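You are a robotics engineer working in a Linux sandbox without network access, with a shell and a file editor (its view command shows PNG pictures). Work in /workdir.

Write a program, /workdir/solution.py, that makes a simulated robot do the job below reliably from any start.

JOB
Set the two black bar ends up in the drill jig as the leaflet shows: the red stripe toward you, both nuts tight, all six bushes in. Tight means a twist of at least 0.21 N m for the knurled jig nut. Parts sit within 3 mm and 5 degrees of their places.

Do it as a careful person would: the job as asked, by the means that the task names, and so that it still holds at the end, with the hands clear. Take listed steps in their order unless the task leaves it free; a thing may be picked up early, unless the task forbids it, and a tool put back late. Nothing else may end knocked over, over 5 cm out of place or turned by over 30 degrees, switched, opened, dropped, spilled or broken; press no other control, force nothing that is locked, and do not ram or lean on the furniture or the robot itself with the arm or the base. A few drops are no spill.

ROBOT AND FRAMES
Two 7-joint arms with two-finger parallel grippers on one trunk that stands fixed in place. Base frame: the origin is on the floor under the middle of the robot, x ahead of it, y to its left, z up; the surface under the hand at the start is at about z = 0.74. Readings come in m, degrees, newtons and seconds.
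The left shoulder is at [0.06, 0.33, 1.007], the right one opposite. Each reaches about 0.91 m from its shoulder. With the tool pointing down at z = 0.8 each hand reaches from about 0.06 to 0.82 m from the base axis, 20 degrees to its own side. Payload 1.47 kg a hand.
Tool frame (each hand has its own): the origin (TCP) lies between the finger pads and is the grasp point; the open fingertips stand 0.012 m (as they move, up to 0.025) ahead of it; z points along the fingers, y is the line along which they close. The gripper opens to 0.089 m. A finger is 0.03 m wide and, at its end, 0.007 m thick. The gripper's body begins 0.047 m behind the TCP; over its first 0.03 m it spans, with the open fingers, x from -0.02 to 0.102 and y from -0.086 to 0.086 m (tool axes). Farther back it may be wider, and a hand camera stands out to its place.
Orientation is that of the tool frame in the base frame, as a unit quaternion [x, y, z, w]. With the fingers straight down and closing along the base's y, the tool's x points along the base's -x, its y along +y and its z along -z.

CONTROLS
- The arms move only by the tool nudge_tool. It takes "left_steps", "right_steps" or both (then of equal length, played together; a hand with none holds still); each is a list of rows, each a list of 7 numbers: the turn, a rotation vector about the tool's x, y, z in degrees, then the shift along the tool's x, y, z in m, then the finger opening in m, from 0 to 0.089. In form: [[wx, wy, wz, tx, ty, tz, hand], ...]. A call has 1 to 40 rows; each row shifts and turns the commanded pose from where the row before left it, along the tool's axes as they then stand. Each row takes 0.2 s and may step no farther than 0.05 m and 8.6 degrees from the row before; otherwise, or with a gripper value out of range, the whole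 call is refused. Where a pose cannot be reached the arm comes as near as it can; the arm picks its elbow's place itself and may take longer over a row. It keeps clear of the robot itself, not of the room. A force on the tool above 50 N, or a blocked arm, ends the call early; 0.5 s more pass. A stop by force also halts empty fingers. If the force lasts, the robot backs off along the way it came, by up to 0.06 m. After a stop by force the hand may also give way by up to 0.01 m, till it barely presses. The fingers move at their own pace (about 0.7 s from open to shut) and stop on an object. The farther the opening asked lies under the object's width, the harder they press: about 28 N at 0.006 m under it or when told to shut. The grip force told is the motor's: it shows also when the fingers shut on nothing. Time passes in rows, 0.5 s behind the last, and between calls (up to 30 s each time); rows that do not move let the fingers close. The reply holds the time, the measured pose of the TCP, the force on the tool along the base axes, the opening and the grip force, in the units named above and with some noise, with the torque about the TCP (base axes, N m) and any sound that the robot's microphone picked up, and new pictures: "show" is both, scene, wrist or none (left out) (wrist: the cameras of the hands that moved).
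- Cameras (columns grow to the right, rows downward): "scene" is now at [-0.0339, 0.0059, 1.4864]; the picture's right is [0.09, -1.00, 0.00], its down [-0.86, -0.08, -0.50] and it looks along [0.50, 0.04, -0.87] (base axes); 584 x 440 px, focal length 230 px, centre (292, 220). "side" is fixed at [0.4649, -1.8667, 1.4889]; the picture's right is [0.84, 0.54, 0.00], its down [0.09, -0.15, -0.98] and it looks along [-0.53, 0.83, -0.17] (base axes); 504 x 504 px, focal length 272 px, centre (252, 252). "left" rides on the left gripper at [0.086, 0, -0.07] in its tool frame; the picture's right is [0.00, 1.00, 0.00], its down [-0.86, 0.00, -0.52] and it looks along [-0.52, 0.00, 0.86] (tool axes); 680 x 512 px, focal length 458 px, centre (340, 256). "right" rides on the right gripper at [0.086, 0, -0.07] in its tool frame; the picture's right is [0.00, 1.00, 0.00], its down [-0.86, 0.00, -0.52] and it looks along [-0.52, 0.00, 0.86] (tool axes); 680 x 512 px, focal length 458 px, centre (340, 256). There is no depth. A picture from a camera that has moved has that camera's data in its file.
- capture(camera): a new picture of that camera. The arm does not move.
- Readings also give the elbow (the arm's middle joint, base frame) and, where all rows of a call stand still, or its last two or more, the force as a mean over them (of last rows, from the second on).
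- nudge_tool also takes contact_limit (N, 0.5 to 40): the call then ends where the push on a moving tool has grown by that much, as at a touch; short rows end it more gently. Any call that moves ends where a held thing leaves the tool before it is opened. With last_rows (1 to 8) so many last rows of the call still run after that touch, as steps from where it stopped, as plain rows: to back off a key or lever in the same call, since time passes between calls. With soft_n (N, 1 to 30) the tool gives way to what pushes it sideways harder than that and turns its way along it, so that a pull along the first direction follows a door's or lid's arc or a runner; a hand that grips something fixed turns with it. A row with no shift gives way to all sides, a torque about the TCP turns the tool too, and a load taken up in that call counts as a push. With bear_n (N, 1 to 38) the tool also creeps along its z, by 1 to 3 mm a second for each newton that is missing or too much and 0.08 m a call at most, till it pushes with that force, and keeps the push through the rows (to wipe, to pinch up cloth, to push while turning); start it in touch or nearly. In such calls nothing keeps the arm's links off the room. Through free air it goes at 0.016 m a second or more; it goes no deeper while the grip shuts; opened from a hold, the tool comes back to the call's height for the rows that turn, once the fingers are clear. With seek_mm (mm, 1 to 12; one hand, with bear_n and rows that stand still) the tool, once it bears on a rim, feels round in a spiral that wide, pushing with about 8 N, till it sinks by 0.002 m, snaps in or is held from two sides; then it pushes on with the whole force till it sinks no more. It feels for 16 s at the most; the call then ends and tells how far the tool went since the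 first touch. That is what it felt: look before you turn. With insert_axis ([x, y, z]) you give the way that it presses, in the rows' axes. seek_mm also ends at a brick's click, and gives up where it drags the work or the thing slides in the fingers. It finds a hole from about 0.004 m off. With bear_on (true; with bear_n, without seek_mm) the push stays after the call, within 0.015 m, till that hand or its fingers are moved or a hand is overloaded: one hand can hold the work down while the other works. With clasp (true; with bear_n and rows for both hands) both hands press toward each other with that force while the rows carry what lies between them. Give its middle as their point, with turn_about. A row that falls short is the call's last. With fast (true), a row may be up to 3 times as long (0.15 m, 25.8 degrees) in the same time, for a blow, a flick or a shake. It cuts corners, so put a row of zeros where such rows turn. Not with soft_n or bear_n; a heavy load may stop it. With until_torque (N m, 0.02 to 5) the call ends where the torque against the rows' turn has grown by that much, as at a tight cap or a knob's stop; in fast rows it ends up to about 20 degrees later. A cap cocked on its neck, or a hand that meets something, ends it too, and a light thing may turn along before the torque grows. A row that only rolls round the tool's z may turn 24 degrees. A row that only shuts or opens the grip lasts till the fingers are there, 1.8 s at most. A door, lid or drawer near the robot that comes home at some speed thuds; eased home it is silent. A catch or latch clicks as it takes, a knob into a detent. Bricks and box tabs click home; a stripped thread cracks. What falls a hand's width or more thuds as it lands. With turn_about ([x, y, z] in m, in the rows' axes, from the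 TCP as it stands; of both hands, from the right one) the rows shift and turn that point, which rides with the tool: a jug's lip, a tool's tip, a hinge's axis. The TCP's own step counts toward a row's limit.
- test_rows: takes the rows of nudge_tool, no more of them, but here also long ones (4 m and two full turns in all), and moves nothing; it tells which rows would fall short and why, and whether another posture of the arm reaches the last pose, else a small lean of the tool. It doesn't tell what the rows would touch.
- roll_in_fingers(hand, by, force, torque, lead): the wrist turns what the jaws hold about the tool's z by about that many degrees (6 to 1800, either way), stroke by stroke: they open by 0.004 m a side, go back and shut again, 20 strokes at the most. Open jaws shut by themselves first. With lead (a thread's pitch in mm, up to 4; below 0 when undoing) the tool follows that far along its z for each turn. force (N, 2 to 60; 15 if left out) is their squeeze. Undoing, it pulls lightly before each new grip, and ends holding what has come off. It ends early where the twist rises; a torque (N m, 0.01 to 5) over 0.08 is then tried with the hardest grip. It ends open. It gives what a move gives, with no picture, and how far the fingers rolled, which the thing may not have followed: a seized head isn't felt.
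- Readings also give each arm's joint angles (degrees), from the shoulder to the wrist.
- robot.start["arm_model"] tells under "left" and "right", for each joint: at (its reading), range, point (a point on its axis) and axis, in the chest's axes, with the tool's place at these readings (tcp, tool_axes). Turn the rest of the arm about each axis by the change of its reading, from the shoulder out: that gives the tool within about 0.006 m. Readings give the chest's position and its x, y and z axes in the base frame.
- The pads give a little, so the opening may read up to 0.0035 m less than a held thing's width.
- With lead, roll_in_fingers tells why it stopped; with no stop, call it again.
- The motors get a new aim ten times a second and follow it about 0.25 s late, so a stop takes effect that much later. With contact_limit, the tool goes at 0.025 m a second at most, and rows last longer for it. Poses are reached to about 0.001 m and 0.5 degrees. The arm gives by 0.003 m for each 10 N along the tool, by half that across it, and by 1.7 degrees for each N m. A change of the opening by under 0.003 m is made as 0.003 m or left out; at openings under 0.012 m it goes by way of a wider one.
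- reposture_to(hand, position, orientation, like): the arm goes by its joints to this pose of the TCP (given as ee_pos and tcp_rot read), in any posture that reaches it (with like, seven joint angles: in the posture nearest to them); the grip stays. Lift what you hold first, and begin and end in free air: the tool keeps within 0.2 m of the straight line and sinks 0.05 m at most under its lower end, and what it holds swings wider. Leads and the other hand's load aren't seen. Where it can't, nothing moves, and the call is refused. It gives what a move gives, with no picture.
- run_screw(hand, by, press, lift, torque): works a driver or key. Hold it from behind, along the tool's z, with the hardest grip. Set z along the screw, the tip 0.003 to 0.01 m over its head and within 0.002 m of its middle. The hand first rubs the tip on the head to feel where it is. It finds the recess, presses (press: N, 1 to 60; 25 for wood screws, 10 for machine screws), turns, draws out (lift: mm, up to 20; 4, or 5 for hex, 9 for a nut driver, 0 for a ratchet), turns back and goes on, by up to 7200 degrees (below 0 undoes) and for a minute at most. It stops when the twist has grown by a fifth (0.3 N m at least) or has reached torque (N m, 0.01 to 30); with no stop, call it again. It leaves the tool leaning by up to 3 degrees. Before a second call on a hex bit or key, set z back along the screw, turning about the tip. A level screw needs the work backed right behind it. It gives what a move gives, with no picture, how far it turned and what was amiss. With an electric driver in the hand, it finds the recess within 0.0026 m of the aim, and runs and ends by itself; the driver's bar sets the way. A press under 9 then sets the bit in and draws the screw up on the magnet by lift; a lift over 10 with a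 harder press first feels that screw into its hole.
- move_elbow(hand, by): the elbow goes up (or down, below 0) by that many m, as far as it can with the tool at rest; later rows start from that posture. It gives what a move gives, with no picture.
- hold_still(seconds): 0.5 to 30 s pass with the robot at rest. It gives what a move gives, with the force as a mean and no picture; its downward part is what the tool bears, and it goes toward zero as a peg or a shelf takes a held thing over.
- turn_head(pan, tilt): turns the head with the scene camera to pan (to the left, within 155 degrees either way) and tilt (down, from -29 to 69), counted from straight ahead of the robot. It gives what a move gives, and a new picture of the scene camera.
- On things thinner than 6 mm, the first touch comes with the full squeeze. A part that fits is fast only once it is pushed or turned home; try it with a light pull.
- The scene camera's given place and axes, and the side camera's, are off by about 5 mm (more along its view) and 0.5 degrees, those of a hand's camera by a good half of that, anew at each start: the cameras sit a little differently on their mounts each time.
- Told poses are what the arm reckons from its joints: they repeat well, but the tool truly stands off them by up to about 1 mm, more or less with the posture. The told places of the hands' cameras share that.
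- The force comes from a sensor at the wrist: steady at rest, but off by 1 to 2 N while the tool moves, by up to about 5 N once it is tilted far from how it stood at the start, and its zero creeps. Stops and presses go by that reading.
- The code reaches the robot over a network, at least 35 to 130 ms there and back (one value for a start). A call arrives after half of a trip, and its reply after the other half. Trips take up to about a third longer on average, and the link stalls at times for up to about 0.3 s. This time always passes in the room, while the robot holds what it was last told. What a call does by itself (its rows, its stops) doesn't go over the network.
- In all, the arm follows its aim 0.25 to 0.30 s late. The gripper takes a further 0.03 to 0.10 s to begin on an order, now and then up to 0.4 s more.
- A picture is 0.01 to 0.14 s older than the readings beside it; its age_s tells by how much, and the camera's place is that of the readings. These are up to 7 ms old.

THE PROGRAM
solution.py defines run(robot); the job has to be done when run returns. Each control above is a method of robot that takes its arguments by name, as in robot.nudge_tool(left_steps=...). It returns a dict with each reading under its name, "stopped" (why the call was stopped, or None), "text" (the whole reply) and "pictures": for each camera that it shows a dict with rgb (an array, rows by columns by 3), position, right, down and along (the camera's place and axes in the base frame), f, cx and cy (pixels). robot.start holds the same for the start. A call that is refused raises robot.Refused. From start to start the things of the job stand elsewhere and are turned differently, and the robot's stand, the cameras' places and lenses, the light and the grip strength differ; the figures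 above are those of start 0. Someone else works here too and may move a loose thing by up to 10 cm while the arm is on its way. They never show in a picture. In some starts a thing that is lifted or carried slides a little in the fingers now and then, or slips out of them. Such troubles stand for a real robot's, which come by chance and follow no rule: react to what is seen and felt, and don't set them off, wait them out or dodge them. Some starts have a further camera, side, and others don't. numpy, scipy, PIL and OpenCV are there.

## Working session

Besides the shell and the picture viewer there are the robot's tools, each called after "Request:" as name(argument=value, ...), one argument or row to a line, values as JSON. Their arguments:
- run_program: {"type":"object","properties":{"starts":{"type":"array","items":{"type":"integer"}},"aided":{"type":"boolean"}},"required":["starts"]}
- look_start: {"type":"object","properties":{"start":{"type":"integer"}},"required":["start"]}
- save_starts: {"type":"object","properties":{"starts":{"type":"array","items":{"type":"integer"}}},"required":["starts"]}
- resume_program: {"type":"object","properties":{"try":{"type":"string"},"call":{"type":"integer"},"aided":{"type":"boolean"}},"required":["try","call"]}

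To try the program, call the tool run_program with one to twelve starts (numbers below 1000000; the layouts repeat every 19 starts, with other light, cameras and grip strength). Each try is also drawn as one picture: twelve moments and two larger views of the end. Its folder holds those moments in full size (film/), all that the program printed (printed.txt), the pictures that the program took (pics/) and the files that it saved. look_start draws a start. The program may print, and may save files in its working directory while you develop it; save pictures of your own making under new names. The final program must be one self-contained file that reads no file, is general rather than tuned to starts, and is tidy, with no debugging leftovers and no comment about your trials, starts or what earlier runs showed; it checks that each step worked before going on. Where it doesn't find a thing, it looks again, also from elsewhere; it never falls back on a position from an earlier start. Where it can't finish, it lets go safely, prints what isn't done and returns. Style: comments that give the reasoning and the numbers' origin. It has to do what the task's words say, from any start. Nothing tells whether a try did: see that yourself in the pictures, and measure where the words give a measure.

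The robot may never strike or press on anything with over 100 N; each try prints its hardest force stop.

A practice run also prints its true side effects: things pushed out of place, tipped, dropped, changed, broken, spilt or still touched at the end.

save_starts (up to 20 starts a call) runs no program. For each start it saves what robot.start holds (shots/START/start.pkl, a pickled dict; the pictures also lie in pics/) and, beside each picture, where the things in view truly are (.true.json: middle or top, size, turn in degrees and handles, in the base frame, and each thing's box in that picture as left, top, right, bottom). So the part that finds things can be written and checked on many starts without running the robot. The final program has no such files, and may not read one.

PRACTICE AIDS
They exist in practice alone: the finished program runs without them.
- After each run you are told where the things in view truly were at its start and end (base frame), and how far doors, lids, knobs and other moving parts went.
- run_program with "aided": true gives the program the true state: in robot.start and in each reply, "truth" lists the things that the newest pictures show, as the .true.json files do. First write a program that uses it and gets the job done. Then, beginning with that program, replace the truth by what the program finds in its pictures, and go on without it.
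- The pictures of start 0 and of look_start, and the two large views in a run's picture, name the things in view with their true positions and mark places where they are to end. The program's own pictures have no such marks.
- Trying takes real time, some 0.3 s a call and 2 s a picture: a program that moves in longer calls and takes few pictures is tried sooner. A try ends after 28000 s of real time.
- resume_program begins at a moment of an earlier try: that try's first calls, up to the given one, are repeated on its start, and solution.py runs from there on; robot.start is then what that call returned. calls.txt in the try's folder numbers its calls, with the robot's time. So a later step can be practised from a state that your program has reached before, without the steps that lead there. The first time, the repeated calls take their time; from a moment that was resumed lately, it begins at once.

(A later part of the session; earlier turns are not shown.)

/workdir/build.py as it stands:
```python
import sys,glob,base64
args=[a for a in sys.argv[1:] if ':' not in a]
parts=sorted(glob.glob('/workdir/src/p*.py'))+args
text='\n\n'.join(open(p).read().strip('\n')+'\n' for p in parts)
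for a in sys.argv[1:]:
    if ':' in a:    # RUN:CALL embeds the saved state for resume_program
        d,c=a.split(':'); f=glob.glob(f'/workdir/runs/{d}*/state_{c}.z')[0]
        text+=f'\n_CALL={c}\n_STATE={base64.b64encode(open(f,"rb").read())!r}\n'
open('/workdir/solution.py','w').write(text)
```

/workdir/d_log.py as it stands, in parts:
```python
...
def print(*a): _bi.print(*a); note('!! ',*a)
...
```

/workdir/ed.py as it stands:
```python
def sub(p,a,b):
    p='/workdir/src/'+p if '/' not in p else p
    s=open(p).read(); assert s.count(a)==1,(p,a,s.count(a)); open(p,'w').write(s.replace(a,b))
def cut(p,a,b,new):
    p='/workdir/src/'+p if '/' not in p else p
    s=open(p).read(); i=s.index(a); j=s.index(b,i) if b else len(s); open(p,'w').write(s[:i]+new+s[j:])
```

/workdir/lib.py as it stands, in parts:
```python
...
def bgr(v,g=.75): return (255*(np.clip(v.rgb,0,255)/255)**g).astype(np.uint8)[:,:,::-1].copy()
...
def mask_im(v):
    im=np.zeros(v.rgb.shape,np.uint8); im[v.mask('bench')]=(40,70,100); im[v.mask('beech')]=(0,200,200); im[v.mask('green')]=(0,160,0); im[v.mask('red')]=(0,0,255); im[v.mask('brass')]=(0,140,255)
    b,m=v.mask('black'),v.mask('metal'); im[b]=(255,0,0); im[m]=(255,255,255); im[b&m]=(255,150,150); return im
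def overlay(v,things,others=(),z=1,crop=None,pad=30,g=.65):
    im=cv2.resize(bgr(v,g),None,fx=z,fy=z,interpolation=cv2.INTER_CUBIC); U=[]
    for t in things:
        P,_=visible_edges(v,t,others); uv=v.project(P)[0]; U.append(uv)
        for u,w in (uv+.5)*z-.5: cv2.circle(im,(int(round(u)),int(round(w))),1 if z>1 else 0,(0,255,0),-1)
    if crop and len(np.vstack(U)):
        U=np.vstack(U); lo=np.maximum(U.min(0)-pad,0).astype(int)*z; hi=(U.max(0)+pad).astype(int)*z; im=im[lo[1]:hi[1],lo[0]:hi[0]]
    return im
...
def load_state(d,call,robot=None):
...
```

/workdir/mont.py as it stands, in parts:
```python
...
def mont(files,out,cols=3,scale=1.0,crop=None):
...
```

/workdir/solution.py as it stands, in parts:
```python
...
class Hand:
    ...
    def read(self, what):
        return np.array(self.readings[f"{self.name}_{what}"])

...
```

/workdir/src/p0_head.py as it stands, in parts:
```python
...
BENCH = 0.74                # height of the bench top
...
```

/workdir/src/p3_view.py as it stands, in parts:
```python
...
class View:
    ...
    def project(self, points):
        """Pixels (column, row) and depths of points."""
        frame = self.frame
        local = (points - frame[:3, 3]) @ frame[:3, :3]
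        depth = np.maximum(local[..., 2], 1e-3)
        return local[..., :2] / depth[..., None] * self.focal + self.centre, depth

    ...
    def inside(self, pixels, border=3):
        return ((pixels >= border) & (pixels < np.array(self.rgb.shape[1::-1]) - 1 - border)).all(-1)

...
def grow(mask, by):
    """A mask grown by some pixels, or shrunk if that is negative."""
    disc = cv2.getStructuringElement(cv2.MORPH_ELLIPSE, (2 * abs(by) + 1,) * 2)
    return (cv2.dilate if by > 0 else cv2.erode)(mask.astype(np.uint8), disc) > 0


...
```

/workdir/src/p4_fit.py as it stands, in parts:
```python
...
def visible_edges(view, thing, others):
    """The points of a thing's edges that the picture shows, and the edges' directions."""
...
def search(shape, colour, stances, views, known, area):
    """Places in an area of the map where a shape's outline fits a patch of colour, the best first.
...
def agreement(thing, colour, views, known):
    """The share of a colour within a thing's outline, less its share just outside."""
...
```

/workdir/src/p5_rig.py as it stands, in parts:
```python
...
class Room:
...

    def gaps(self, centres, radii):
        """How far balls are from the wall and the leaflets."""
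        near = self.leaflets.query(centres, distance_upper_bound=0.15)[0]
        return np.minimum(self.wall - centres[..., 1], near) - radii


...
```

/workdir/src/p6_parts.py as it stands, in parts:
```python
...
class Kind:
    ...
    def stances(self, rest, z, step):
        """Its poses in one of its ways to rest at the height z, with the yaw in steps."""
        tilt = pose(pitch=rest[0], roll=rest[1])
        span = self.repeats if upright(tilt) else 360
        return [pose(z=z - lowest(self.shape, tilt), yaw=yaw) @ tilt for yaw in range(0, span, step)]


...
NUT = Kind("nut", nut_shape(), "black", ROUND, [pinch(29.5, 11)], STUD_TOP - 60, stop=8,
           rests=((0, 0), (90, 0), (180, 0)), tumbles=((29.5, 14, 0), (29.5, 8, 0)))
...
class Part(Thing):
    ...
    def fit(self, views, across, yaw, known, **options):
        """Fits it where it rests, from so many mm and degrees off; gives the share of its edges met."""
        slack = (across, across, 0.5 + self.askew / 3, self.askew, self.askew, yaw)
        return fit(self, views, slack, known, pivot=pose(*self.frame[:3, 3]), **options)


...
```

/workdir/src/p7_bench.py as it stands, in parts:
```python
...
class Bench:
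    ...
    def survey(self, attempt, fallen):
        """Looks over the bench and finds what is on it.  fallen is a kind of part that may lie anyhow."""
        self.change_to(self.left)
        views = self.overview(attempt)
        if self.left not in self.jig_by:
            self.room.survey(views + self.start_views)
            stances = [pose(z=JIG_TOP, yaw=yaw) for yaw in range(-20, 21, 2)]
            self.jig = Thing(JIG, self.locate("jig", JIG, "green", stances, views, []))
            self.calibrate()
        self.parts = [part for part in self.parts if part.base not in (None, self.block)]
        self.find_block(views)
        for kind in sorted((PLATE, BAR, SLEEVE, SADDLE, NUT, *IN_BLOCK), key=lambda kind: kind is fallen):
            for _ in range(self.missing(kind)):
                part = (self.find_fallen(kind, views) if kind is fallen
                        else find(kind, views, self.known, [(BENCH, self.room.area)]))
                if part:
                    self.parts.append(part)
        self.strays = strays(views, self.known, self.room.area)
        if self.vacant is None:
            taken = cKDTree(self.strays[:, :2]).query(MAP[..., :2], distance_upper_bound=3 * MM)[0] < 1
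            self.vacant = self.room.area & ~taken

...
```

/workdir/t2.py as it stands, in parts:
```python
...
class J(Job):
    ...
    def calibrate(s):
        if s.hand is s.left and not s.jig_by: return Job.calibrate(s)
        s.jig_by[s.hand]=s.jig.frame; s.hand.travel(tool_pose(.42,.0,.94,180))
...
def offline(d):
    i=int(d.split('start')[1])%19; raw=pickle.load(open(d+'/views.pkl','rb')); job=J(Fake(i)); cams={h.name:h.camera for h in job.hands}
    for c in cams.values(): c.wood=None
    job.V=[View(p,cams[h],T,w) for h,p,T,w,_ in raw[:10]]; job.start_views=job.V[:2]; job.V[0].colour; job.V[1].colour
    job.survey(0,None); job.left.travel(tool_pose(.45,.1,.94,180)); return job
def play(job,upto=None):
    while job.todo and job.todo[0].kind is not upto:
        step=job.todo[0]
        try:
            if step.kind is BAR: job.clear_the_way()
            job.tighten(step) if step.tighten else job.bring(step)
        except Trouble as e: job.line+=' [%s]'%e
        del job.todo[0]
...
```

View /workdir/v/a.png

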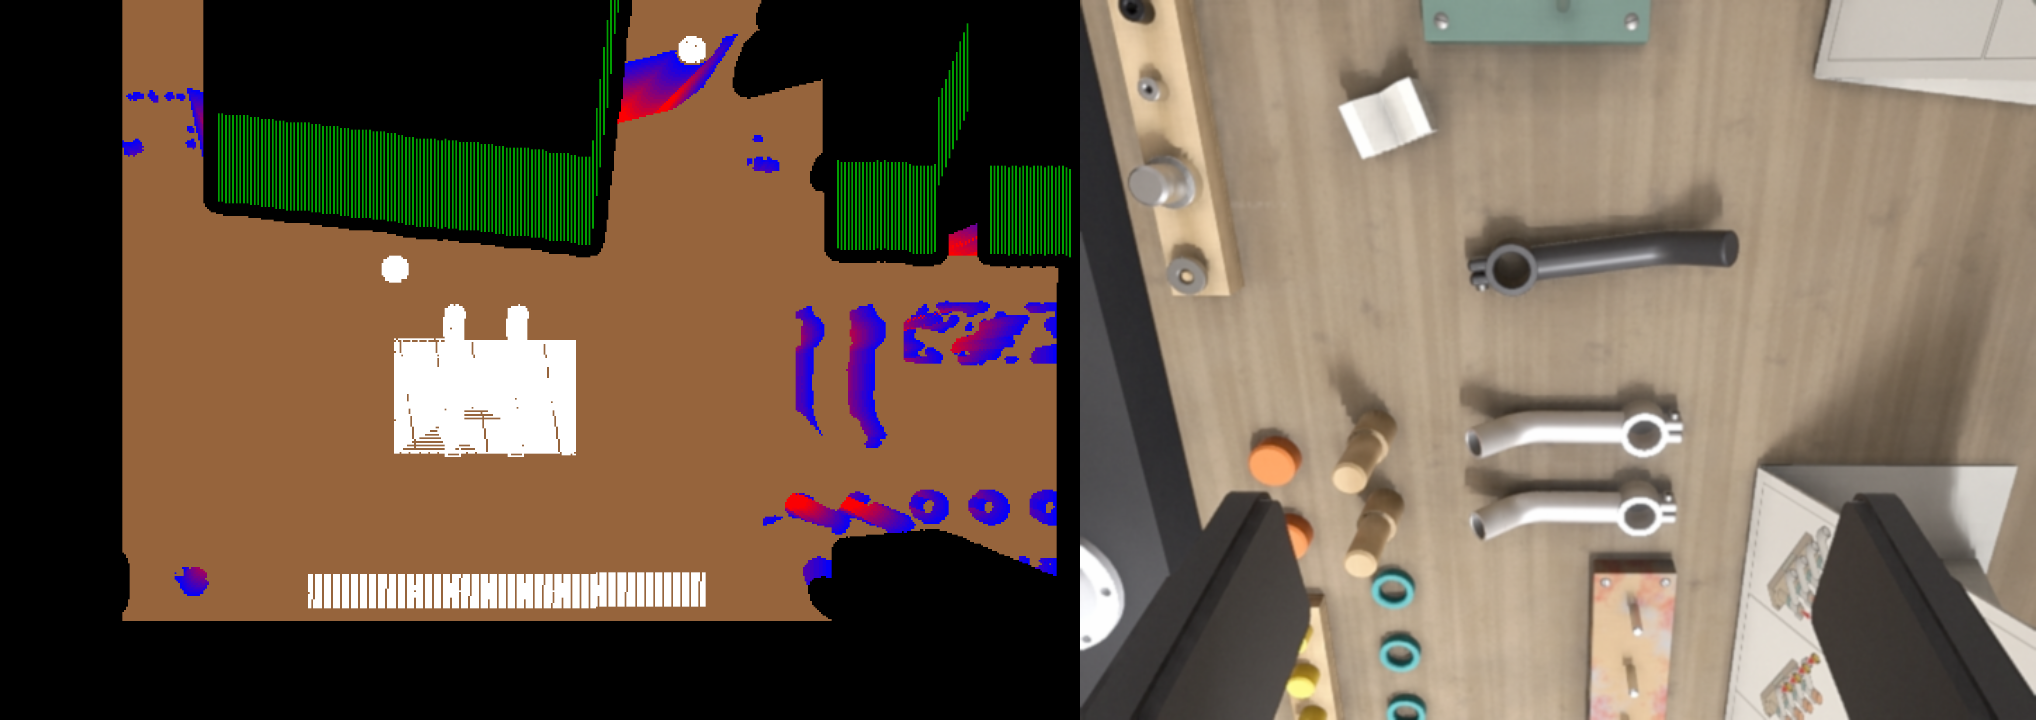

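```bash
cd /workdir && export OPENBLAS_NUM_THREADS=1 && cat > t11.py <<'E'
from t2 import *
job=offline('runs/015_start33'); V=job.V[2:6]
known=[k for k in job.known if not(getattr(k,'kind',None) is NUT and k.frame[0,3]>.8)]
ims=[]
for frame in search(NUT.shape,NUT.colour,NUT.stances((0,0),BENCH,4),V,known,job.room.area)[:8]:
    p=Part(NUT,frame); s=p.fit(V,3,4,known); a=agreement(p,NUT.colour,V,known); print(p.frame[:3,3],s,a,[len(visible_edges(v,p,known)[0]) for v in V])
    for v in V:
        if len(visible_edges(v,p,known)[0]): ims.append(cv2.resize(overlay(v,[p],known,5,True,25),(300,300)))
ims.append(bgr(V[0])[::2,::2]); ims.append(mask_im(V[0])[::2,::2]); ims.append(bgr(V[1])[::2,::2]); ims.append(mask_im(V[1])[::2,::2])
mont(ims,'v/a.png',5)
E
python3 t11.py; grep stock runs/015_start33/log.txt | cut -c1-400
```

```text
[0.2605 0.4783 0.7399] 0.5585585585585585 0.8665223665223665 [120, 102, 0, 0]
[ 0.5285 -0.2654  0.74  ] 0.43333333333333335 0.36132874960025585 [0, 0, 120, 0]
[ 0.5285 -0.2654  0.74  ] 0.43333333333333335 0.36132874960025585 [0, 0, 120, 0]
[ 0.8436 -0.0701  0.74  ] 0.6578947368421053 0.7896930129184608 [0, 0, 0, 38]
[ 0.5308 -0.2005  0.74  ] 0.3269230769230769 0.34770725683273207 [0, 0, 119, 88]
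[ 0.6352 -0.2176  0.74  ] 0.31333333333333335 0.36938919563052114 [0, 0, 120, 29]
[ 0.7778 -0.0089  0.74  ] 0.425 0.2321682296106849 [0, 0, 0, 120]
   stock [('bridge plate', [339, 189, 740]), ('bar end', [406, 399, 740]), ('bar end', [439, -69, 740]), ('sleeve', [567, 328, 740]), ('sleeve', [392, 332, 740]), ('saddle', [372, 20, 740]), ('saddle', [567, 195, 740]), ('nut', [580, 123, 740]), ('nut', [844, -70, 740])]
   stock [('nut', [580, 123, 740]), ('nut', [843, -70, 740])]
   stock [('nut', [844, -70, 740]), ('nut', [261, 478, 740])]
   stock [('nut', [843, -70, 740]), ('nut', [260, 478, 740])]
   stock [('nut', [843, -69, 740]), ('nut', [261, 478, 740])]
   stock [('nut', [580, 123, 740]), ('nut', [844, -70, 740])]
   stock [('nut', [580, 123, 740]), ('nut', [843, -70, 740])]
```

View /workdir/v/a.png

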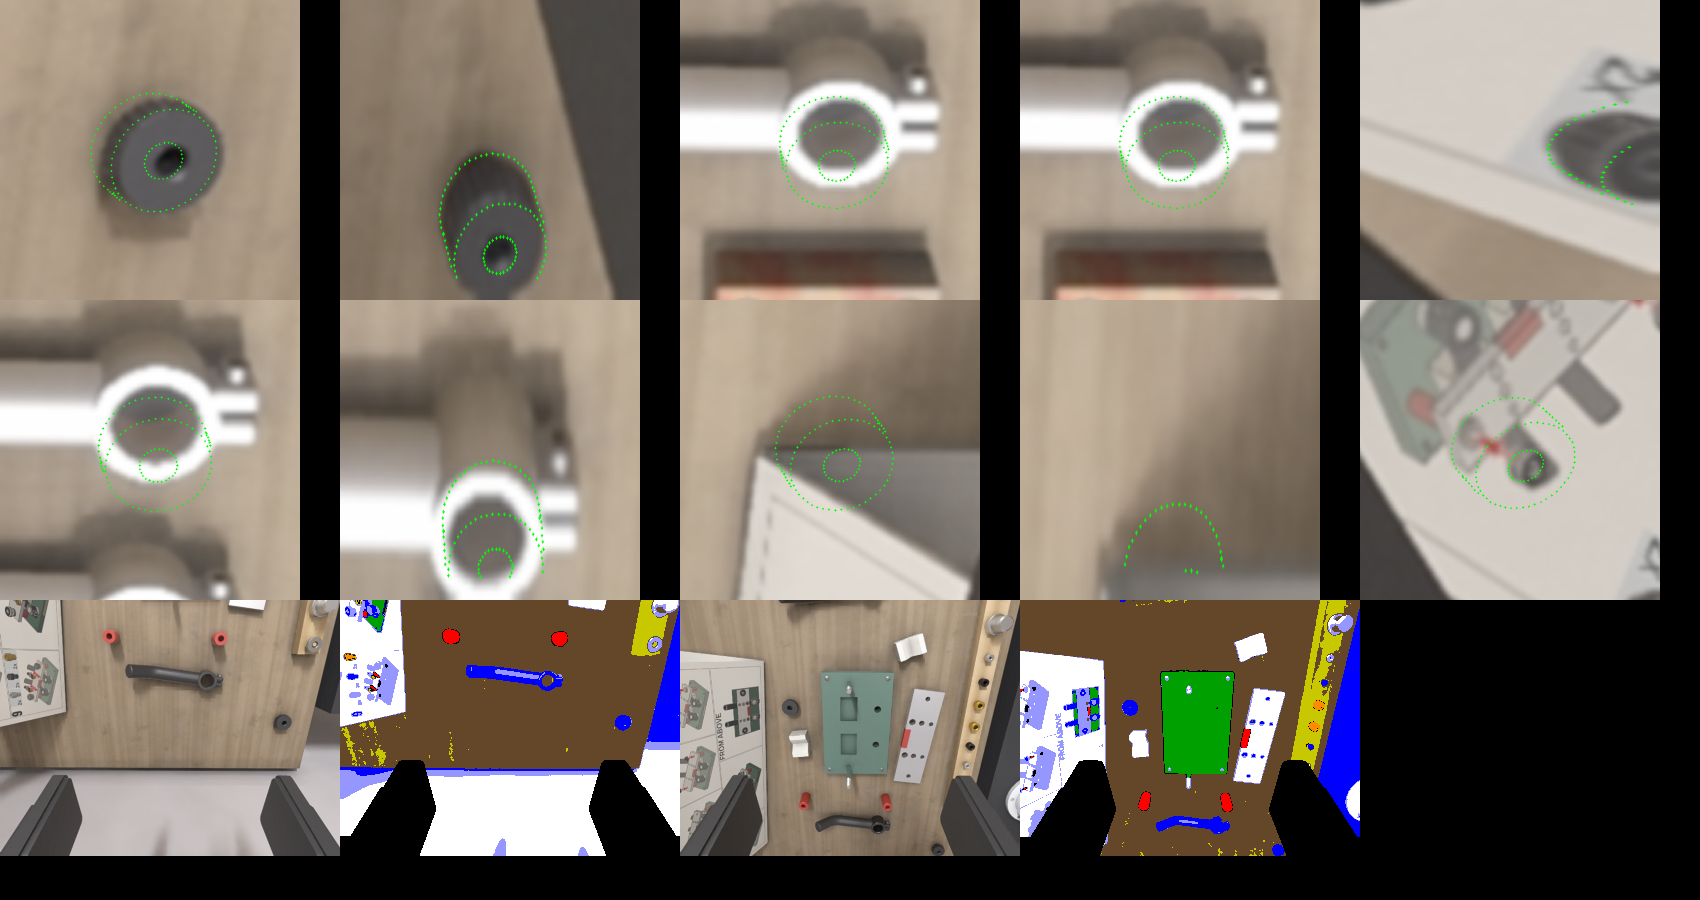

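```bash
cd /workdir && export OPENBLAS_NUM_THREADS=1 && python3 - <<'E'
from ed import *
sub('p5_rig.py','''    def gaps(self, centres, radii):
        """How far balls''','''    def blank_leaflets(self, views):
        """The parts that are drawn on the leaflets look much like real ones, so those pixels don't count."""
        for view in views:
            pixels = view.project(self.leaflets.data)[0]
            columns, rows = pixels[view.inside(pixels, 0)].astype(int).T
            mask = np.zeros_like(view.clear)
            mask[rows, columns] = True
            view.clear &= ~grow(grow(mask, 12), -10)

    def gaps(self, centres, radii):
        """How far balls''')
sub('p7_bench.py','''            self.calibrate()
        self.parts = [part''','''            self.calibrate()
        self.room.blank_leaflets(views)
        self.parts = [part''')
E
cat > t11.py <<'E'
from t2 import *
ims=[]
for s in (33,34,36):
    job=offline('runs/015_start%d'%s); V=job.V[2:6]
    print([(str(p),(p.frame[:3,3]*1e3).round()) for p in job.parts if p.kind is NUT])
    for v in V:
        im=bgr(v); im[~v.clear]//=3; ims.append(im)
    if s==33: play(job); print(job.line)
mont(ims,'v/a.png',4,.7)
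E
python3 t11.py
```

```text
[('nut', array([580., 123., 740.])), ('nut', array([261., 478., 740.]))]
 spi:r0 spi:r0 sad:l0 sad:l0 nut:l0>(600,260) bar:l2 bar:l2 sle:l0 sle:l0 bri:l11 was:r0 was:r0 nut:l0 nut:l0 T T T sma:l3 sma:l3 mid:l3 mid:l3 lar:l3 lar:l3
[('nut', array([670.,   0., 740.])), ('nut', array([ 629., -202.,  740.]))]
[('nut', array([522., 473., 740.])), ('nut', array([630., 144., 740.]))]
```

View /workdir/v/a.png

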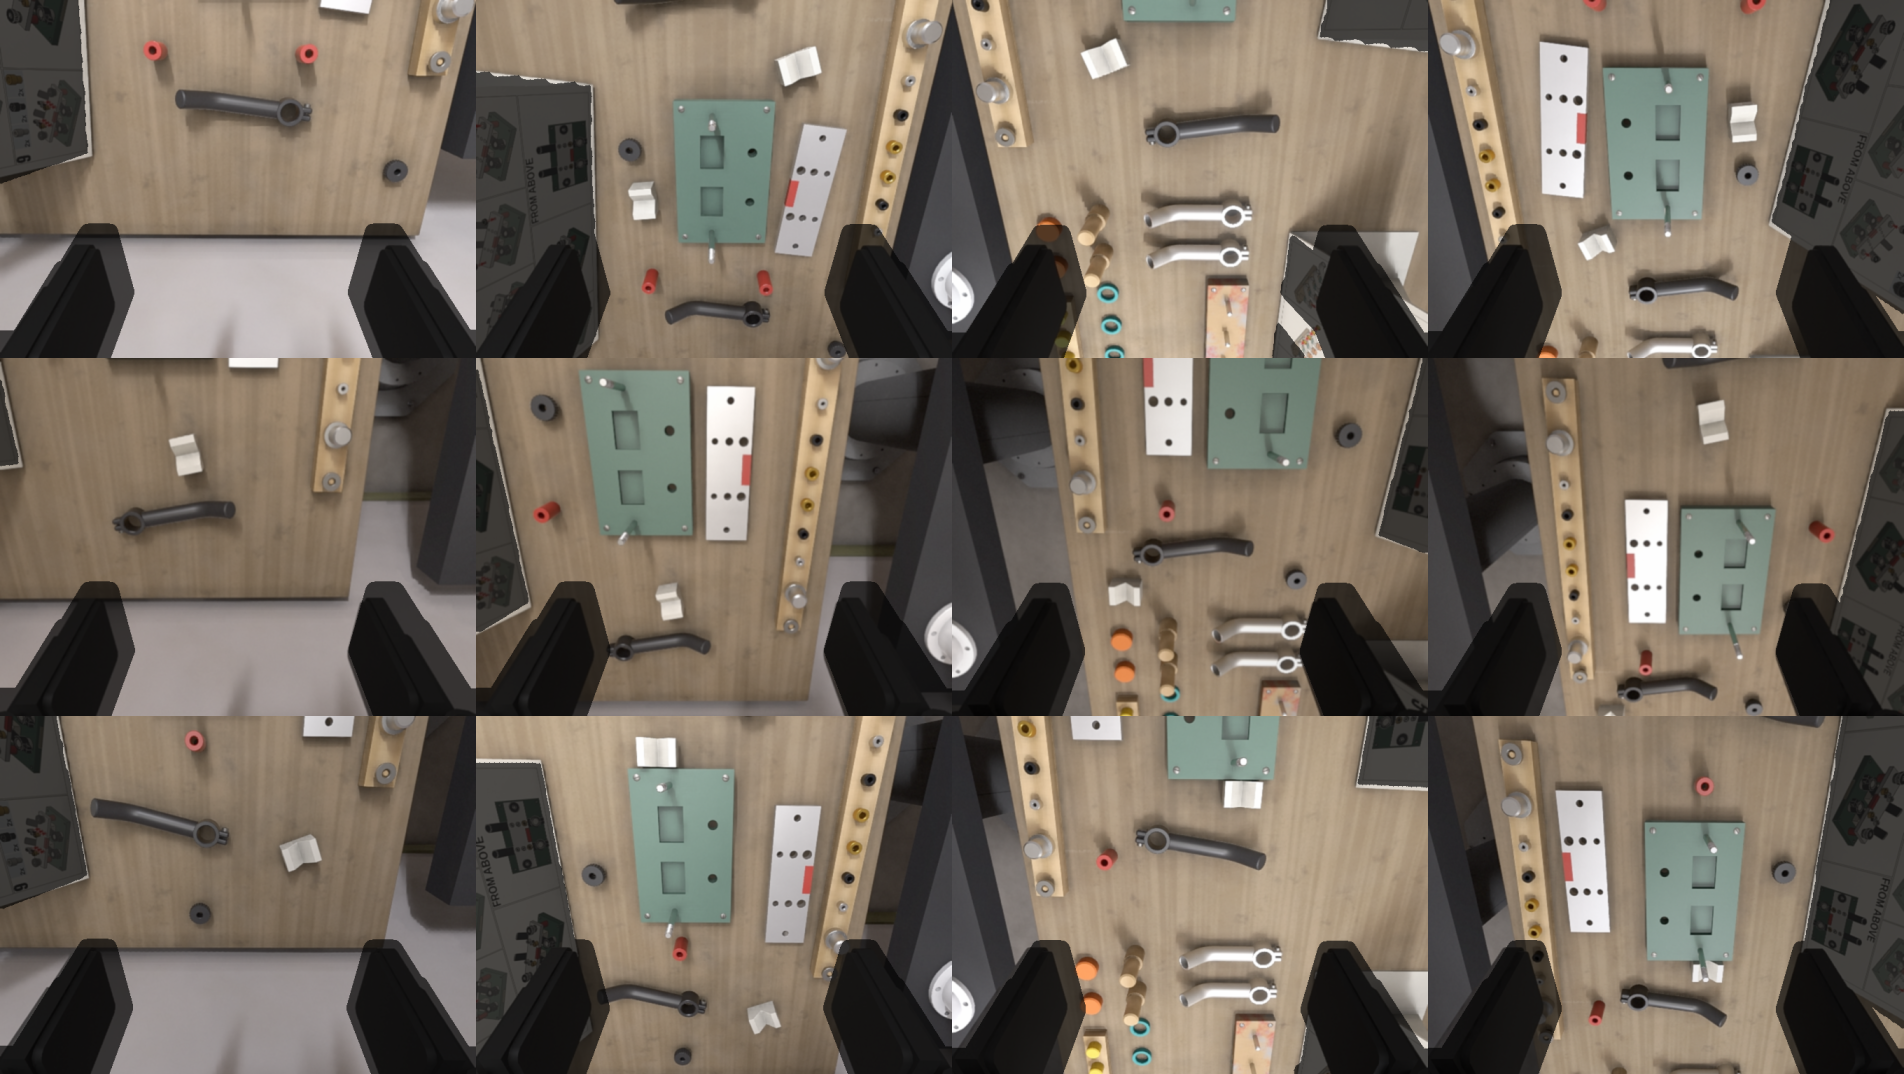

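```bash
cd /workdir
python3 build.py d_log.py && python3 -c "import ast;ast.parse(open('solution.py').read())"
```

```text
(no output)
```

Request:
run_program(
  starts=[33,34,36,41,42,43,44,45],
)

```text
start 33: the program ran to its end; ended at 501 s after 205 calls; force stops 0; side effects: none; picture: runs/016_start33/film.png
truly, at the start (base frame, m): jig bridge plate middle [0.338, 0.189, 0.746], turned 83.0 degrees; jig spigot middle [0.242, 0.284, 0.77], turned -90.0 degrees; jig saddle middle [0.566, 0.196, 0.754], turned -85.0 degrees; black bar end middle [0.461, 0.391, 0.763], turned -8.0 degrees; jig sleeve middle [0.565, 0.329, 0.757], turned -24.0 degrees; thick washer middle [0.242, 0.339, 0.772], turned -90.0 degrees; large drill bush middle [0.243, 0.154, 0.762], turned -90.0 degrees; jig spigot middle [0.243, -0.016, 0.77], turned -90.0 degrees; jig saddle middle [0.371, 0.019, 0.754], turned 21.0 degrees; black bar end middle [0.496, -0.062, 0.763], turned 7.0 degrees; jig sleeve middle [0.391, 0.331, 0.757], turned 2.0 degrees; thick washer middle [0.244, -0.071, 0.772], turned -90.0 degrees; large drill bush middle [0.243, 0.114, 0.762], turned -90.0 degrees; knurled jig nut middle [0.579, 0.124, 0.748], turned -24.0 degrees; jig parts block middle [0.243, 0.134, 0.757], turned -90.0 degrees; wooden spindle middle [0.34, -0.19, 0.776], turned -90.0 degrees
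truly, at the end (base frame, m): jig bridge plate middle [0.335, 0.19, 0.746], turned 80.0 degrees; jig spigot middle [0.42, 0.195, 0.768], turned -105.0 degrees; jig saddle middle [0.566, 0.196, 0.754], turned -85.0 degrees; black bar end middle [0.461, 0.391, 0.763], turned -8.0 degrees; jig sleeve middle [0.565, 0.329, 0.757], turned -24.0 degrees; thick washer middle [0.242, 0.339, 0.772], turned -90.0 degrees; large drill bush middle [0.243, 0.154, 0.762], turned -90.0 degrees; middle drill bush middle [0.242, 0.194, 0.762], turned -90.0 degrees; small drill bush middle [0.242, 0.234, 0.762], turned -90.0 degrees; jig spigot middle [0.368, 0.094, 0.757], turned -108.0 degrees; jig saddle middle [0.371, 0.019, 0.754], turned 21.0 degrees; black bar end middle [0.496, -0.062, 0.763], turned 7.0 degrees; jig sleeve middle [0.391, 0.331, 0.757], turned 2.0 degrees; thick washer middle [0.244, -0.071, 0.772], turned -90.0 degrees; large drill bush middle [0.243, 0.114, 0.762], turned -90.0 degrees; middle drill bush middle [0.243, 0.074, 0.762], turned -90.0 degrees
Trying to put in the left spigot: the spigot has left the fingers.
Trying to put in the right spigot: the spigot has left the fingers.
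Trying to put in the right spigot: none is to be seen.
Trying to put in the right spigot: none is to be seen.
Trying to put in the right spigot: none is to be seen.
Trying to put in the right spigot: none is to be seen.
Trying to put in the right spigot: none is to be seen.
Trying to put in the right spigot: none is to be seen.
Giving up, since there is no way to put in the right spigot.  Not done: put in the right spigot; put in the left saddle; put in the right saddle; put in the left bar end; put in the right bar end; put in the left sleeve; put in the right sleeve; put in the bridge plate; put in the left washer; put in the right washer; put in the left nut; put in the right nut; tighten the left nut; tighten the right nut; tighten the left nut; put in the left small bush; put in the right small bush; put in the left middle bush; put in the right middle bush; put in the left large bush; put in the right large bush.

start 34: the program ran to its end; ended at 1289 s after 568 calls; force stops 0; side effects: none; picture: runs/016_start34/film.png
truly, at the start (base frame, m): jig bridge plate middle [0.447, 0.073, 0.746], turned -91.0 degrees; jig spigot middle [0.349, 0.244, 0.77], turned -92.0 degrees; jig saddle middle [0.53, 0.268, 0.754], turned 102.0 degrees; black bar end middle [0.552, 0.347, 0.763], turned -170.0 degrees; jig sleeve middle [0.687, 0.128, 0.757], turned -57.0 degrees; thick washer middle [0.351, 0.299, 0.772], turned -92.0 degrees; large drill bush middle [0.346, 0.114, 0.762], turned -92.0 degrees; middle drill bush middle [0.347, 0.154, 0.762], turned -92.0 degrees; small drill bush middle [0.348, 0.194, 0.762], turned -92.0 degrees; jig saddle middle [0.379, -0.222, 0.754], turned -2.0 degrees; black bar end middle [0.476, -0.152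, 0.763], turned 7.0 degrees; jig sleeve middle [0.443, -0.096, 0.757], turned 27.0 degrees; large drill bush middle [0.344, 0.074, 0.762], turned -92.0 degrees; middle drill bush middle [0.343, 0.034, 0.762], turned -92.0 degrees; small drill bush middle [0.342, -0.006, 0.762], turned -92.0 degrees; knurled jig nut middle [0.67, 0.0, 0.748], turned 155.0 degrees
truly, at the end (base frame, m): jig bridge plate middle [0.572, 0.059, 0.801], turned -90.0 degrees; jig spigot middle [0.52, 0.095, 0.768], turned -132.0 degrees; jig saddle middle [0.572, 0.095, 0.766], turned 90.0 degrees; black bar end middle [0.576, 0.095, 0.794], turned 0.0 degrees; thick washer middle [0.572, 0.142, 0.809], turned -107.0 degrees; large drill bush middle [0.554, 0.095, 0.807], turned -135.0 degrees; middle drill bush middle [0.573, 0.095, 0.807], turned -135.0 degrees; small drill bush middle [0.59, 0.094, 0.807], turned -135.0 degrees; jig spigot middle [0.52, 0.025, 0.768], turned -59.0 degrees; jig saddle middle [0.572, 0.025, 0.766], turned 90.0 degrees; black bar end middle [0.576, 0.025, 0.794], turned 0.0 degrees; jig sleeve middle [0.572, -0.022, 0.777], turned 68.0 degrees; thick washer middle [0.572, -0.022, 0.809], turned -60.0 degrees; large drill bush middle [0.554, 0.025, 0.807], turned -135.0 degrees; middle drill bush middle [0.572, 0.024, 0.807], turned -135.0 degrees; small drill bush middle [0.591, 0.024, 0.807], turned -134.0 degrees
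Trying to put in the left spigot: the spigot has left the fingers.

start 36: the program ran to its end; ended at 1272 s after 528 calls; force stops 0; side effects: none; picture: runs/016_start36/film.png
truly, at the start (base frame, m): jig bridge plate middle [0.364, 0.149, 0.746], turned -90.0 degrees; jig saddle middle [0.386, 0.383, 0.754], turned -159.0 degrees; black bar end middle [0.561, 0.344, 0.763], turned -15.0 degrees; jig sleeve middle [0.364, -0.088, 0.757], turned 162.0 degrees; jig saddle middle [0.534, -0.007, 0.754], turned -1.0 degrees; black bar end middle [0.485, -0.072, 0.763], turned -10.0 degrees; jig sleeve middle [0.516, 0.253, 0.757], turned 87.0 degrees; knurled jig nut middle [0.52, 0.472, 0.748], turned -25.0 degrees; knurled jig nut middle [0.63, 0.144, 0.748], turned 150.0 degrees; wooden spindle middle [0.39, -0.24, 0.776], turned -90.0 degrees; jig parts block middle [0.292, 0.081, 0.757], turned -92.0 degrees; wooden spindle middle [0.39, -0.305, 0.776], turned -90.0 degrees; masking cap middle [0.315, -0.264, 0.748], turned -90.0 degrees; stripped bar end middle [0.536, -0.234, 0.761], turned -180.0 degrees; stripped bar end middle [0.536, -0.3, 0.761], turned -180.0 degrees; masking cap middle [0.315, -0.33, 0.748], turned -90.0 degrees
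truly, at the end (base frame, m): jig bridge plate middle [0.522, 0.11, 0.801], turned -90.0 degrees; jig spigot middle [0.47, 0.145, 0.768], turned -135.0 degrees; jig saddle middle [0.522, 0.145, 0.766], turned 90.0 degrees; black bar end middle [0.526, 0.145, 0.794], turned 0.0 degrees; jig sleeve middle [0.522, 0.028, 0.777], turned -165.0 degrees; thick washer middle [0.522, 0.192, 0.809], turned -120.0 degrees; large drill bush middle [0.504, 0.145, 0.807], turned -135.0 degrees; middle drill bush middle [0.523, 0.145, 0.807], turned -45.0 degrees; small drill bush middle [0.541, 0.145, 0.807], turned -135.0 degrees; jig spigot middle [0.47, 0.075, 0.768], turned -59.0 degrees; jig saddle middle [0.522, 0.075, 0.766], turned -90.0 degrees; black bar end middle [0.525, 0.075, 0.794], turned 0.0 degrees; thick washer middle [0.522, 0.028, 0.809], turned -75.0 degrees; large drill bush middle [0.505, 0.076, 0.807], turned -45.0 degrees; middle drill bush middle [0.523, 0.075, 0.807], turned -45.0 degrees; small drill bush middle [0.541, 0.075, 0.807], turned -45.0 degrees

start 41: the program ran to its end; ended at 1157 s after 502 calls; force stops 0; side effects: none; picture: runs/016_start41/film.png
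truly, at the start (base frame, m): jig bridge plate middle [0.392, 0.112, 0.746], turned -90.0 degrees; jig spigot middle [0.314, 0.248, 0.77], turned -89.0 degrees; jig saddle middle [0.507, 0.269, 0.754], turned -132.0 degrees; black bar end middle [0.429, 0.415, 0.763], turned -20.0 degrees; jig sleeve middle [0.535, -0.028, 0.757], turned 137.0 degrees; jig spigot middle [0.319, -0.052, 0.77], turned -89.0 degrees; jig saddle middle [0.614, -0.008, 0.754], turned -163.0 degrees; black bar end middle [0.542, -0.124, 0.763], turned 37.0 degrees; jig sleeve middle [0.28, -0.148, 0.757], turned 0.0 degrees; thick washer middle [0.319, -0.107, 0.772], turned -89.0 degrees; knurled jig nut middle [0.569, 0.257, 0.748], turned 63.0 degrees; knurled jig nut middle [0.427, -0.12, 0.748], turned -170.0 degrees; wooden spindle middle [0.39, -0.24, 0.776], turned -90.0 degrees; wooden spindle middle [0.39, -0.305, 0.776], turned -90.0 degrees; stripped bar end middle [0.536, -0.234, 0.761], turned -180.0 degrees; masking cap middle [0.315, -0.264, 0.748], turned -90.0 degrees
truly, at the end (base frame, m): jig bridge plate middle [0.522, 0.111, 0.801], turned -90.0 degrees; jig spigot middle [0.47, 0.145, 0.768], turned -121.0 degrees; jig saddle middle [0.522, 0.145, 0.766], turned -90.0 degrees; black bar end middle [0.526, 0.145, 0.794], turned 0.0 degrees; large drill bush middle [0.505, 0.146, 0.807], turned -135.0 degrees; middle drill bush middle [0.523, 0.145, 0.807], turned -45.0 degrees; small drill bush middle [0.541, 0.145, 0.807], turned -135.0 degrees; jig spigot middle [0.47, 0.075, 0.768], turned -59.0 degrees; jig saddle middle [0.522, 0.075, 0.766], turned -90.0 degrees; black bar end middle [0.526, 0.075, 0.794], turned 0.0 degrees; jig sleeve middle [0.522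, 0.029, 0.777], turned 37.0 degrees; thick washer middle [0.522, 0.028, 0.809], turned -60.0 degrees; large drill bush middle [0.505, 0.075, 0.807], turned -45.0 degrees; middle drill bush middle [0.523, 0.075, 0.807], turned -45.0 degrees; small drill bush middle [0.54, 0.075, 0.807], turned -45.0 degrees; knurled jig nut middle [0.522, 0.192, 0.82], turned 45.0 degrees

start 42: the program ran to its end; ended at 1188 s after 525 calls; force stops 0; side effects: none; picture: runs/016_start42/film.png
truly, at the start (base frame, m): jig bridge plate middle [0.341, 0.104, 0.746], turned -94.0 degrees; jig saddle middle [0.572, 0.174, 0.754], turned 58.0 degrees; black bar end middle [0.515, 0.37, 0.763], turned 13.0 degrees; jig sleeve middle [0.568, 0.12, 0.757], turned 14.0 degrees; jig spigot middle [0.266, -0.072, 0.77], turned -90.0 degrees; jig saddle middle [0.567, 0.008, 0.754], turned -103.0 degrees; black bar end middle [0.402, -0.107, 0.763], turned -167.0 degrees; jig sleeve middle [0.445, -0.036, 0.757], turned 135.0 degrees; knurled jig nut middle [0.396, 0.415, 0.748], turned 85.0 degrees; knurled jig nut middle [0.319, -0.182, 0.748], turned -70.0 degrees; wooden spindle middle [0.34, -0.24, 0.776], turned -90.0 degrees; jig parts block middle [0.265, 0.078, 0.757], turned -90.0 degrees; stripped bar end middle [0.486, -0.234, 0.761], turned -180.0 degrees; wooden spindle middle [0.34, -0.305, 0.776], turned -90.0 degrees; masking cap middle [0.265, -0.264, 0.748], turned -90.0 degrees; stripped bar end middle [0.486, -0.3, 0.761], turned -180.0 degrees
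truly, at the end (base frame, m): jig bridge plate middle [0.472, 0.111, 0.801], turned -90.0 degrees; jig spigot middle [0.42, 0.145, 0.768], turned -120.0 degrees; jig saddle middle [0.472, 0.145, 0.766], turned 90.0 degrees; black bar end middle [0.476, 0.145, 0.794], turned 0.0 degrees; thick washer middle [0.472, 0.192, 0.809], turned -105.0 degrees; large drill bush middle [0.454, 0.146, 0.807], turned -135.0 degrees; middle drill bush middle [0.472, 0.146, 0.807], turned -45.0 degrees; small drill bush middle [0.49, 0.146, 0.807], turned -45.0 degrees; jig spigot middle [0.42, 0.075, 0.768], turned -58.0 degrees; jig saddle middle [0.472, 0.075, 0.766], turned -90.0 degrees; black bar end middle [0.476, 0.075, 0.794], turned 0.0 degrees; jig sleeve middle [0.472, 0.028, 0.777], turned 151.0 degrees; thick washer middle [0.472, 0.028, 0.809], turned -90.0 degrees; large drill bush middle [0.455, 0.076, 0.807], turned -45.0 degrees; middle drill bush middle [0.473, 0.075, 0.807], turned -45.0 degrees; small drill bush middle [0.49, 0.075, 0.807], turned -45.0 degrees

start 43: the program ran to its end; ended at 1178 s after 500 calls; force stops 0; side effects: none; picture: runs/016_start43/film.png
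truly, at the start (base frame, m): jig bridge plate middle [0.341, 0.123, 0.746], turned -92.0 degrees; jig saddle middle [0.327, -0.016, 0.754], turned -9.0 degrees; black bar end middle [0.376, 0.368, 0.763], turned -65.0 degrees; jig sleeve middle [0.471, 0.209, 0.757], turned 116.0 degrees; jig saddle middle [0.595, 0.02, 0.754], turned -57.0 degrees; black bar end middle [0.492, -0.163, 0.763], turned -142.0 degrees; jig sleeve middle [0.291, -0.229, 0.757], turned 84.0 degrees; knurled jig nut middle [0.504, 0.295, 0.748], turned 97.0 degrees; knurled jig nut middle [0.341, -0.076, 0.748], turned 113.0 degrees; wooden spindle middle [0.34, -0.29, 0.776], turned -90.0 degrees; jig parts block middle [0.255, 0.04, 0.757], turned -93.0 degrees; stripped bar end middle [0.486, -0.284, 0.761], turned -180.0 degrees; wooden spindle middle [0.34, -0.355, 0.776], turned -90.0 degrees; stripped bar end middle [0.486, -0.35, 0.761], turned -180.0 degrees; jig leaflet middle [0.746, 0.09, 0.873], turned -87.0 degrees
truly, at the end (base frame, m): jig bridge plate middle [0.472, 0.061, 0.801], turned -90.0 degrees; jig spigot middle [0.42, 0.095, 0.768], turned -105.0 degrees; jig saddle middle [0.472, 0.025, 0.766], turned 90.0 degrees; black bar end middle [0.476, 0.095, 0.794], turned 0.0 degrees; thick washer middle [0.472, 0.142, 0.809], turned -120.0 degrees; large drill bush middle [0.455, 0.096, 0.807], turned -135.0 degrees; middle drill bush middle [0.473, 0.095, 0.807], turned -135.0 degrees; small drill bush middle [0.491, 0.095, 0.807], turned -45.0 degrees; jig spigot middle [0.42, 0.025, 0.768], turned -91.0 degrees; jig saddle middle [0.472, 0.095, 0.766], turned -90.0 degrees; black bar end middle [0.476, 0.025, 0.794], turned 0.0 degrees; jig sleeve middle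 [0.472, -0.021, 0.777], turned -179.0 degrees; thick washer middle [0.472, -0.022, 0.809], turned -105.0 degrees; large drill bush middle [0.455, 0.025, 0.807], turned -45.0 degrees; middle drill bush middle [0.473, 0.026, 0.807], turned -45.0 degrees; small drill bush middle [0.491, 0.026, 0.807], turned -45.0 degrees

start 44: the program ran to its end; ended at 1251 s after 539 calls; force stops 0; side effects: none; picture: runs/016_start44/film.png
truly, at the start (base frame, m): jig bridge plate middle [0.445, 0.037, 0.746], turned -85.0 degrees; jig spigot middle [0.358, 0.181, 0.77], turned -91.0 degrees; jig saddle middle [0.472, 0.23, 0.754], turned 99.0 degrees; black bar end middle [0.497, 0.323, 0.763], turned -180.0 degrees; jig sleeve middle [0.521, 0.231, 0.757], turned 74.0 degrees; thick washer middle [0.359, 0.236, 0.772], turned -91.0 degrees; large drill bush middle [0.357, 0.051, 0.762], turned -91.0 degrees; middle drill bush middle [0.357, 0.091, 0.762], turned -91.0 degrees; small drill bush middle [0.358, 0.131, 0.762], turned -91.0 degrees; jig spigot middle [0.355, -0.119, 0.77], turned -91.0 degrees; jig saddle middle [0.672, 0.005, 0.754], turned 128.0 degrees; black bar end middle [0.521, -0.18, 0.763], turned -154.0 degrees; jig sleeve middle [0.334, -0.256, 0.757], turned -31.0 degrees; thick washer middle [0.354, -0.174, 0.772], turned -91.0 degrees; large drill bush middle [0.356, 0.011, 0.762], turned -91.0 degrees; middle drill bush middle [0.356, -0.029, 0.762], turned -91.0 degrees
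truly, at the end (base frame, m): jig bridge plate middle [0.572, 0.06, 0.801], turned -90.0 degrees; jig spigot middle [0.52, 0.095, 0.768], turned -120.0 degrees; jig saddle middle [0.572, 0.095, 0.766], turned 90.0 degrees; black bar end middle [0.576, 0.095, 0.794], turned 0.0 degrees; thick washer middle [0.572, 0.142, 0.809], turned -105.0 degrees; large drill bush middle [0.554, 0.095, 0.807], turned -135.0 degrees; middle drill bush middle [0.572, 0.095, 0.807], turned -135.0 degrees; small drill bush middle [0.59, 0.095, 0.807], turned -135.0 degrees; jig spigot middle [0.52, 0.025, 0.768], turned -59.0 degrees; jig saddle middle [0.572, 0.025, 0.766], turned 90.0 degrees; black bar end middle [0.576, 0.025, 0.794], turned 0.0 degrees; thick washer middle [0.572, -0.022, 0.809], turned -67.0 degrees; large drill bush middle [0.554, 0.025, 0.807], turned -45.0 degrees; middle drill bush middle [0.572, 0.025, 0.807], turned -45.0 degrees; small drill bush middle [0.59, 0.025, 0.807], turned -56.0 degrees; knurled jig nut middle [0.572, 0.142, 0.82], turned -139.0 degrees
Trying to put in the right small bush: the small bush has left the fingers.

start 45: the program ran to its end; ended at 1216 s after 513 calls; force stops 0; side effects: none; picture: runs/016_start45/film.png
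truly, at the start (base frame, m): jig bridge plate middle [0.336, 0.1, 0.746], turned -94.0 degrees; black bar end middle [0.467, 0.355, 0.763], turned -71.0 degrees; jig sleeve middle [0.591, 0.096, 0.757], turned -49.0 degrees; jig saddle middle [0.312, -0.209, 0.754], turned 87.0 degrees; black bar end middle [0.534, -0.186, 0.763], turned 6.0 degrees; jig sleeve middle [0.545, 0.244, 0.757], turned -163.0 degrees; knurled jig nut middle [0.567, -0.044, 0.748], turned -175.0 degrees; wooden spindle middle [0.34, -0.29, 0.776], turned -90.0 degrees; jig parts block middle [0.244, 0.05, 0.757], turned -91.0 degrees; stripped bar end middle [0.486, -0.284, 0.761], turned -180.0 degrees; wooden spindle middle [0.34, -0.355, 0.776], turned -90.0 degrees; stripped bar end middle [0.486, -0.35, 0.761], turned -180.0 degrees
truly, at the end (base frame, m): jig bridge plate middle [0.472, 0.06, 0.801], turned -90.0 degrees; jig spigot middle [0.42, 0.095, 0.768], turned -105.0 degrees; black bar end middle [0.476, 0.095, 0.794], turned 0.0 degrees; jig sleeve middle [0.472, -0.021, 0.777], turned -108.0 degrees; jig spigot middle [0.42, 0.025, 0.768], turned -105.0 degrees; jig saddle middle [0.472, 0.025, 0.766], turned 90.0 degrees; black bar end middle [0.476, 0.025, 0.794], turned 0.0 degrees; thick washer middle [0.472, -0.022, 0.809], turned -105.0 degrees; middle drill bush middle [0.472, 0.026, 0.807], turned -134.0 degrees; small drill bush middle [0.49, 0.025, 0.807], turned -134.0 degrees; knurled jig nut middle [0.472, -0.022, 0.82], turned -172.0 degrees; wooden spindle middle [0.34, -0.355, 0.776], turned -90.0 degrees; masking plug middle [0.265, -0.461, 0.758], turned -90.0 degrees; wooden spindle middle [0.34, -0.29, 0.776], turned -90.0 degrees; masking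 cap middle [0.265, -0.38, 0.748], turned -90.0 degrees; masking collar middle [0.34, -0.431, 0.744], turned -90.0 degrees
```

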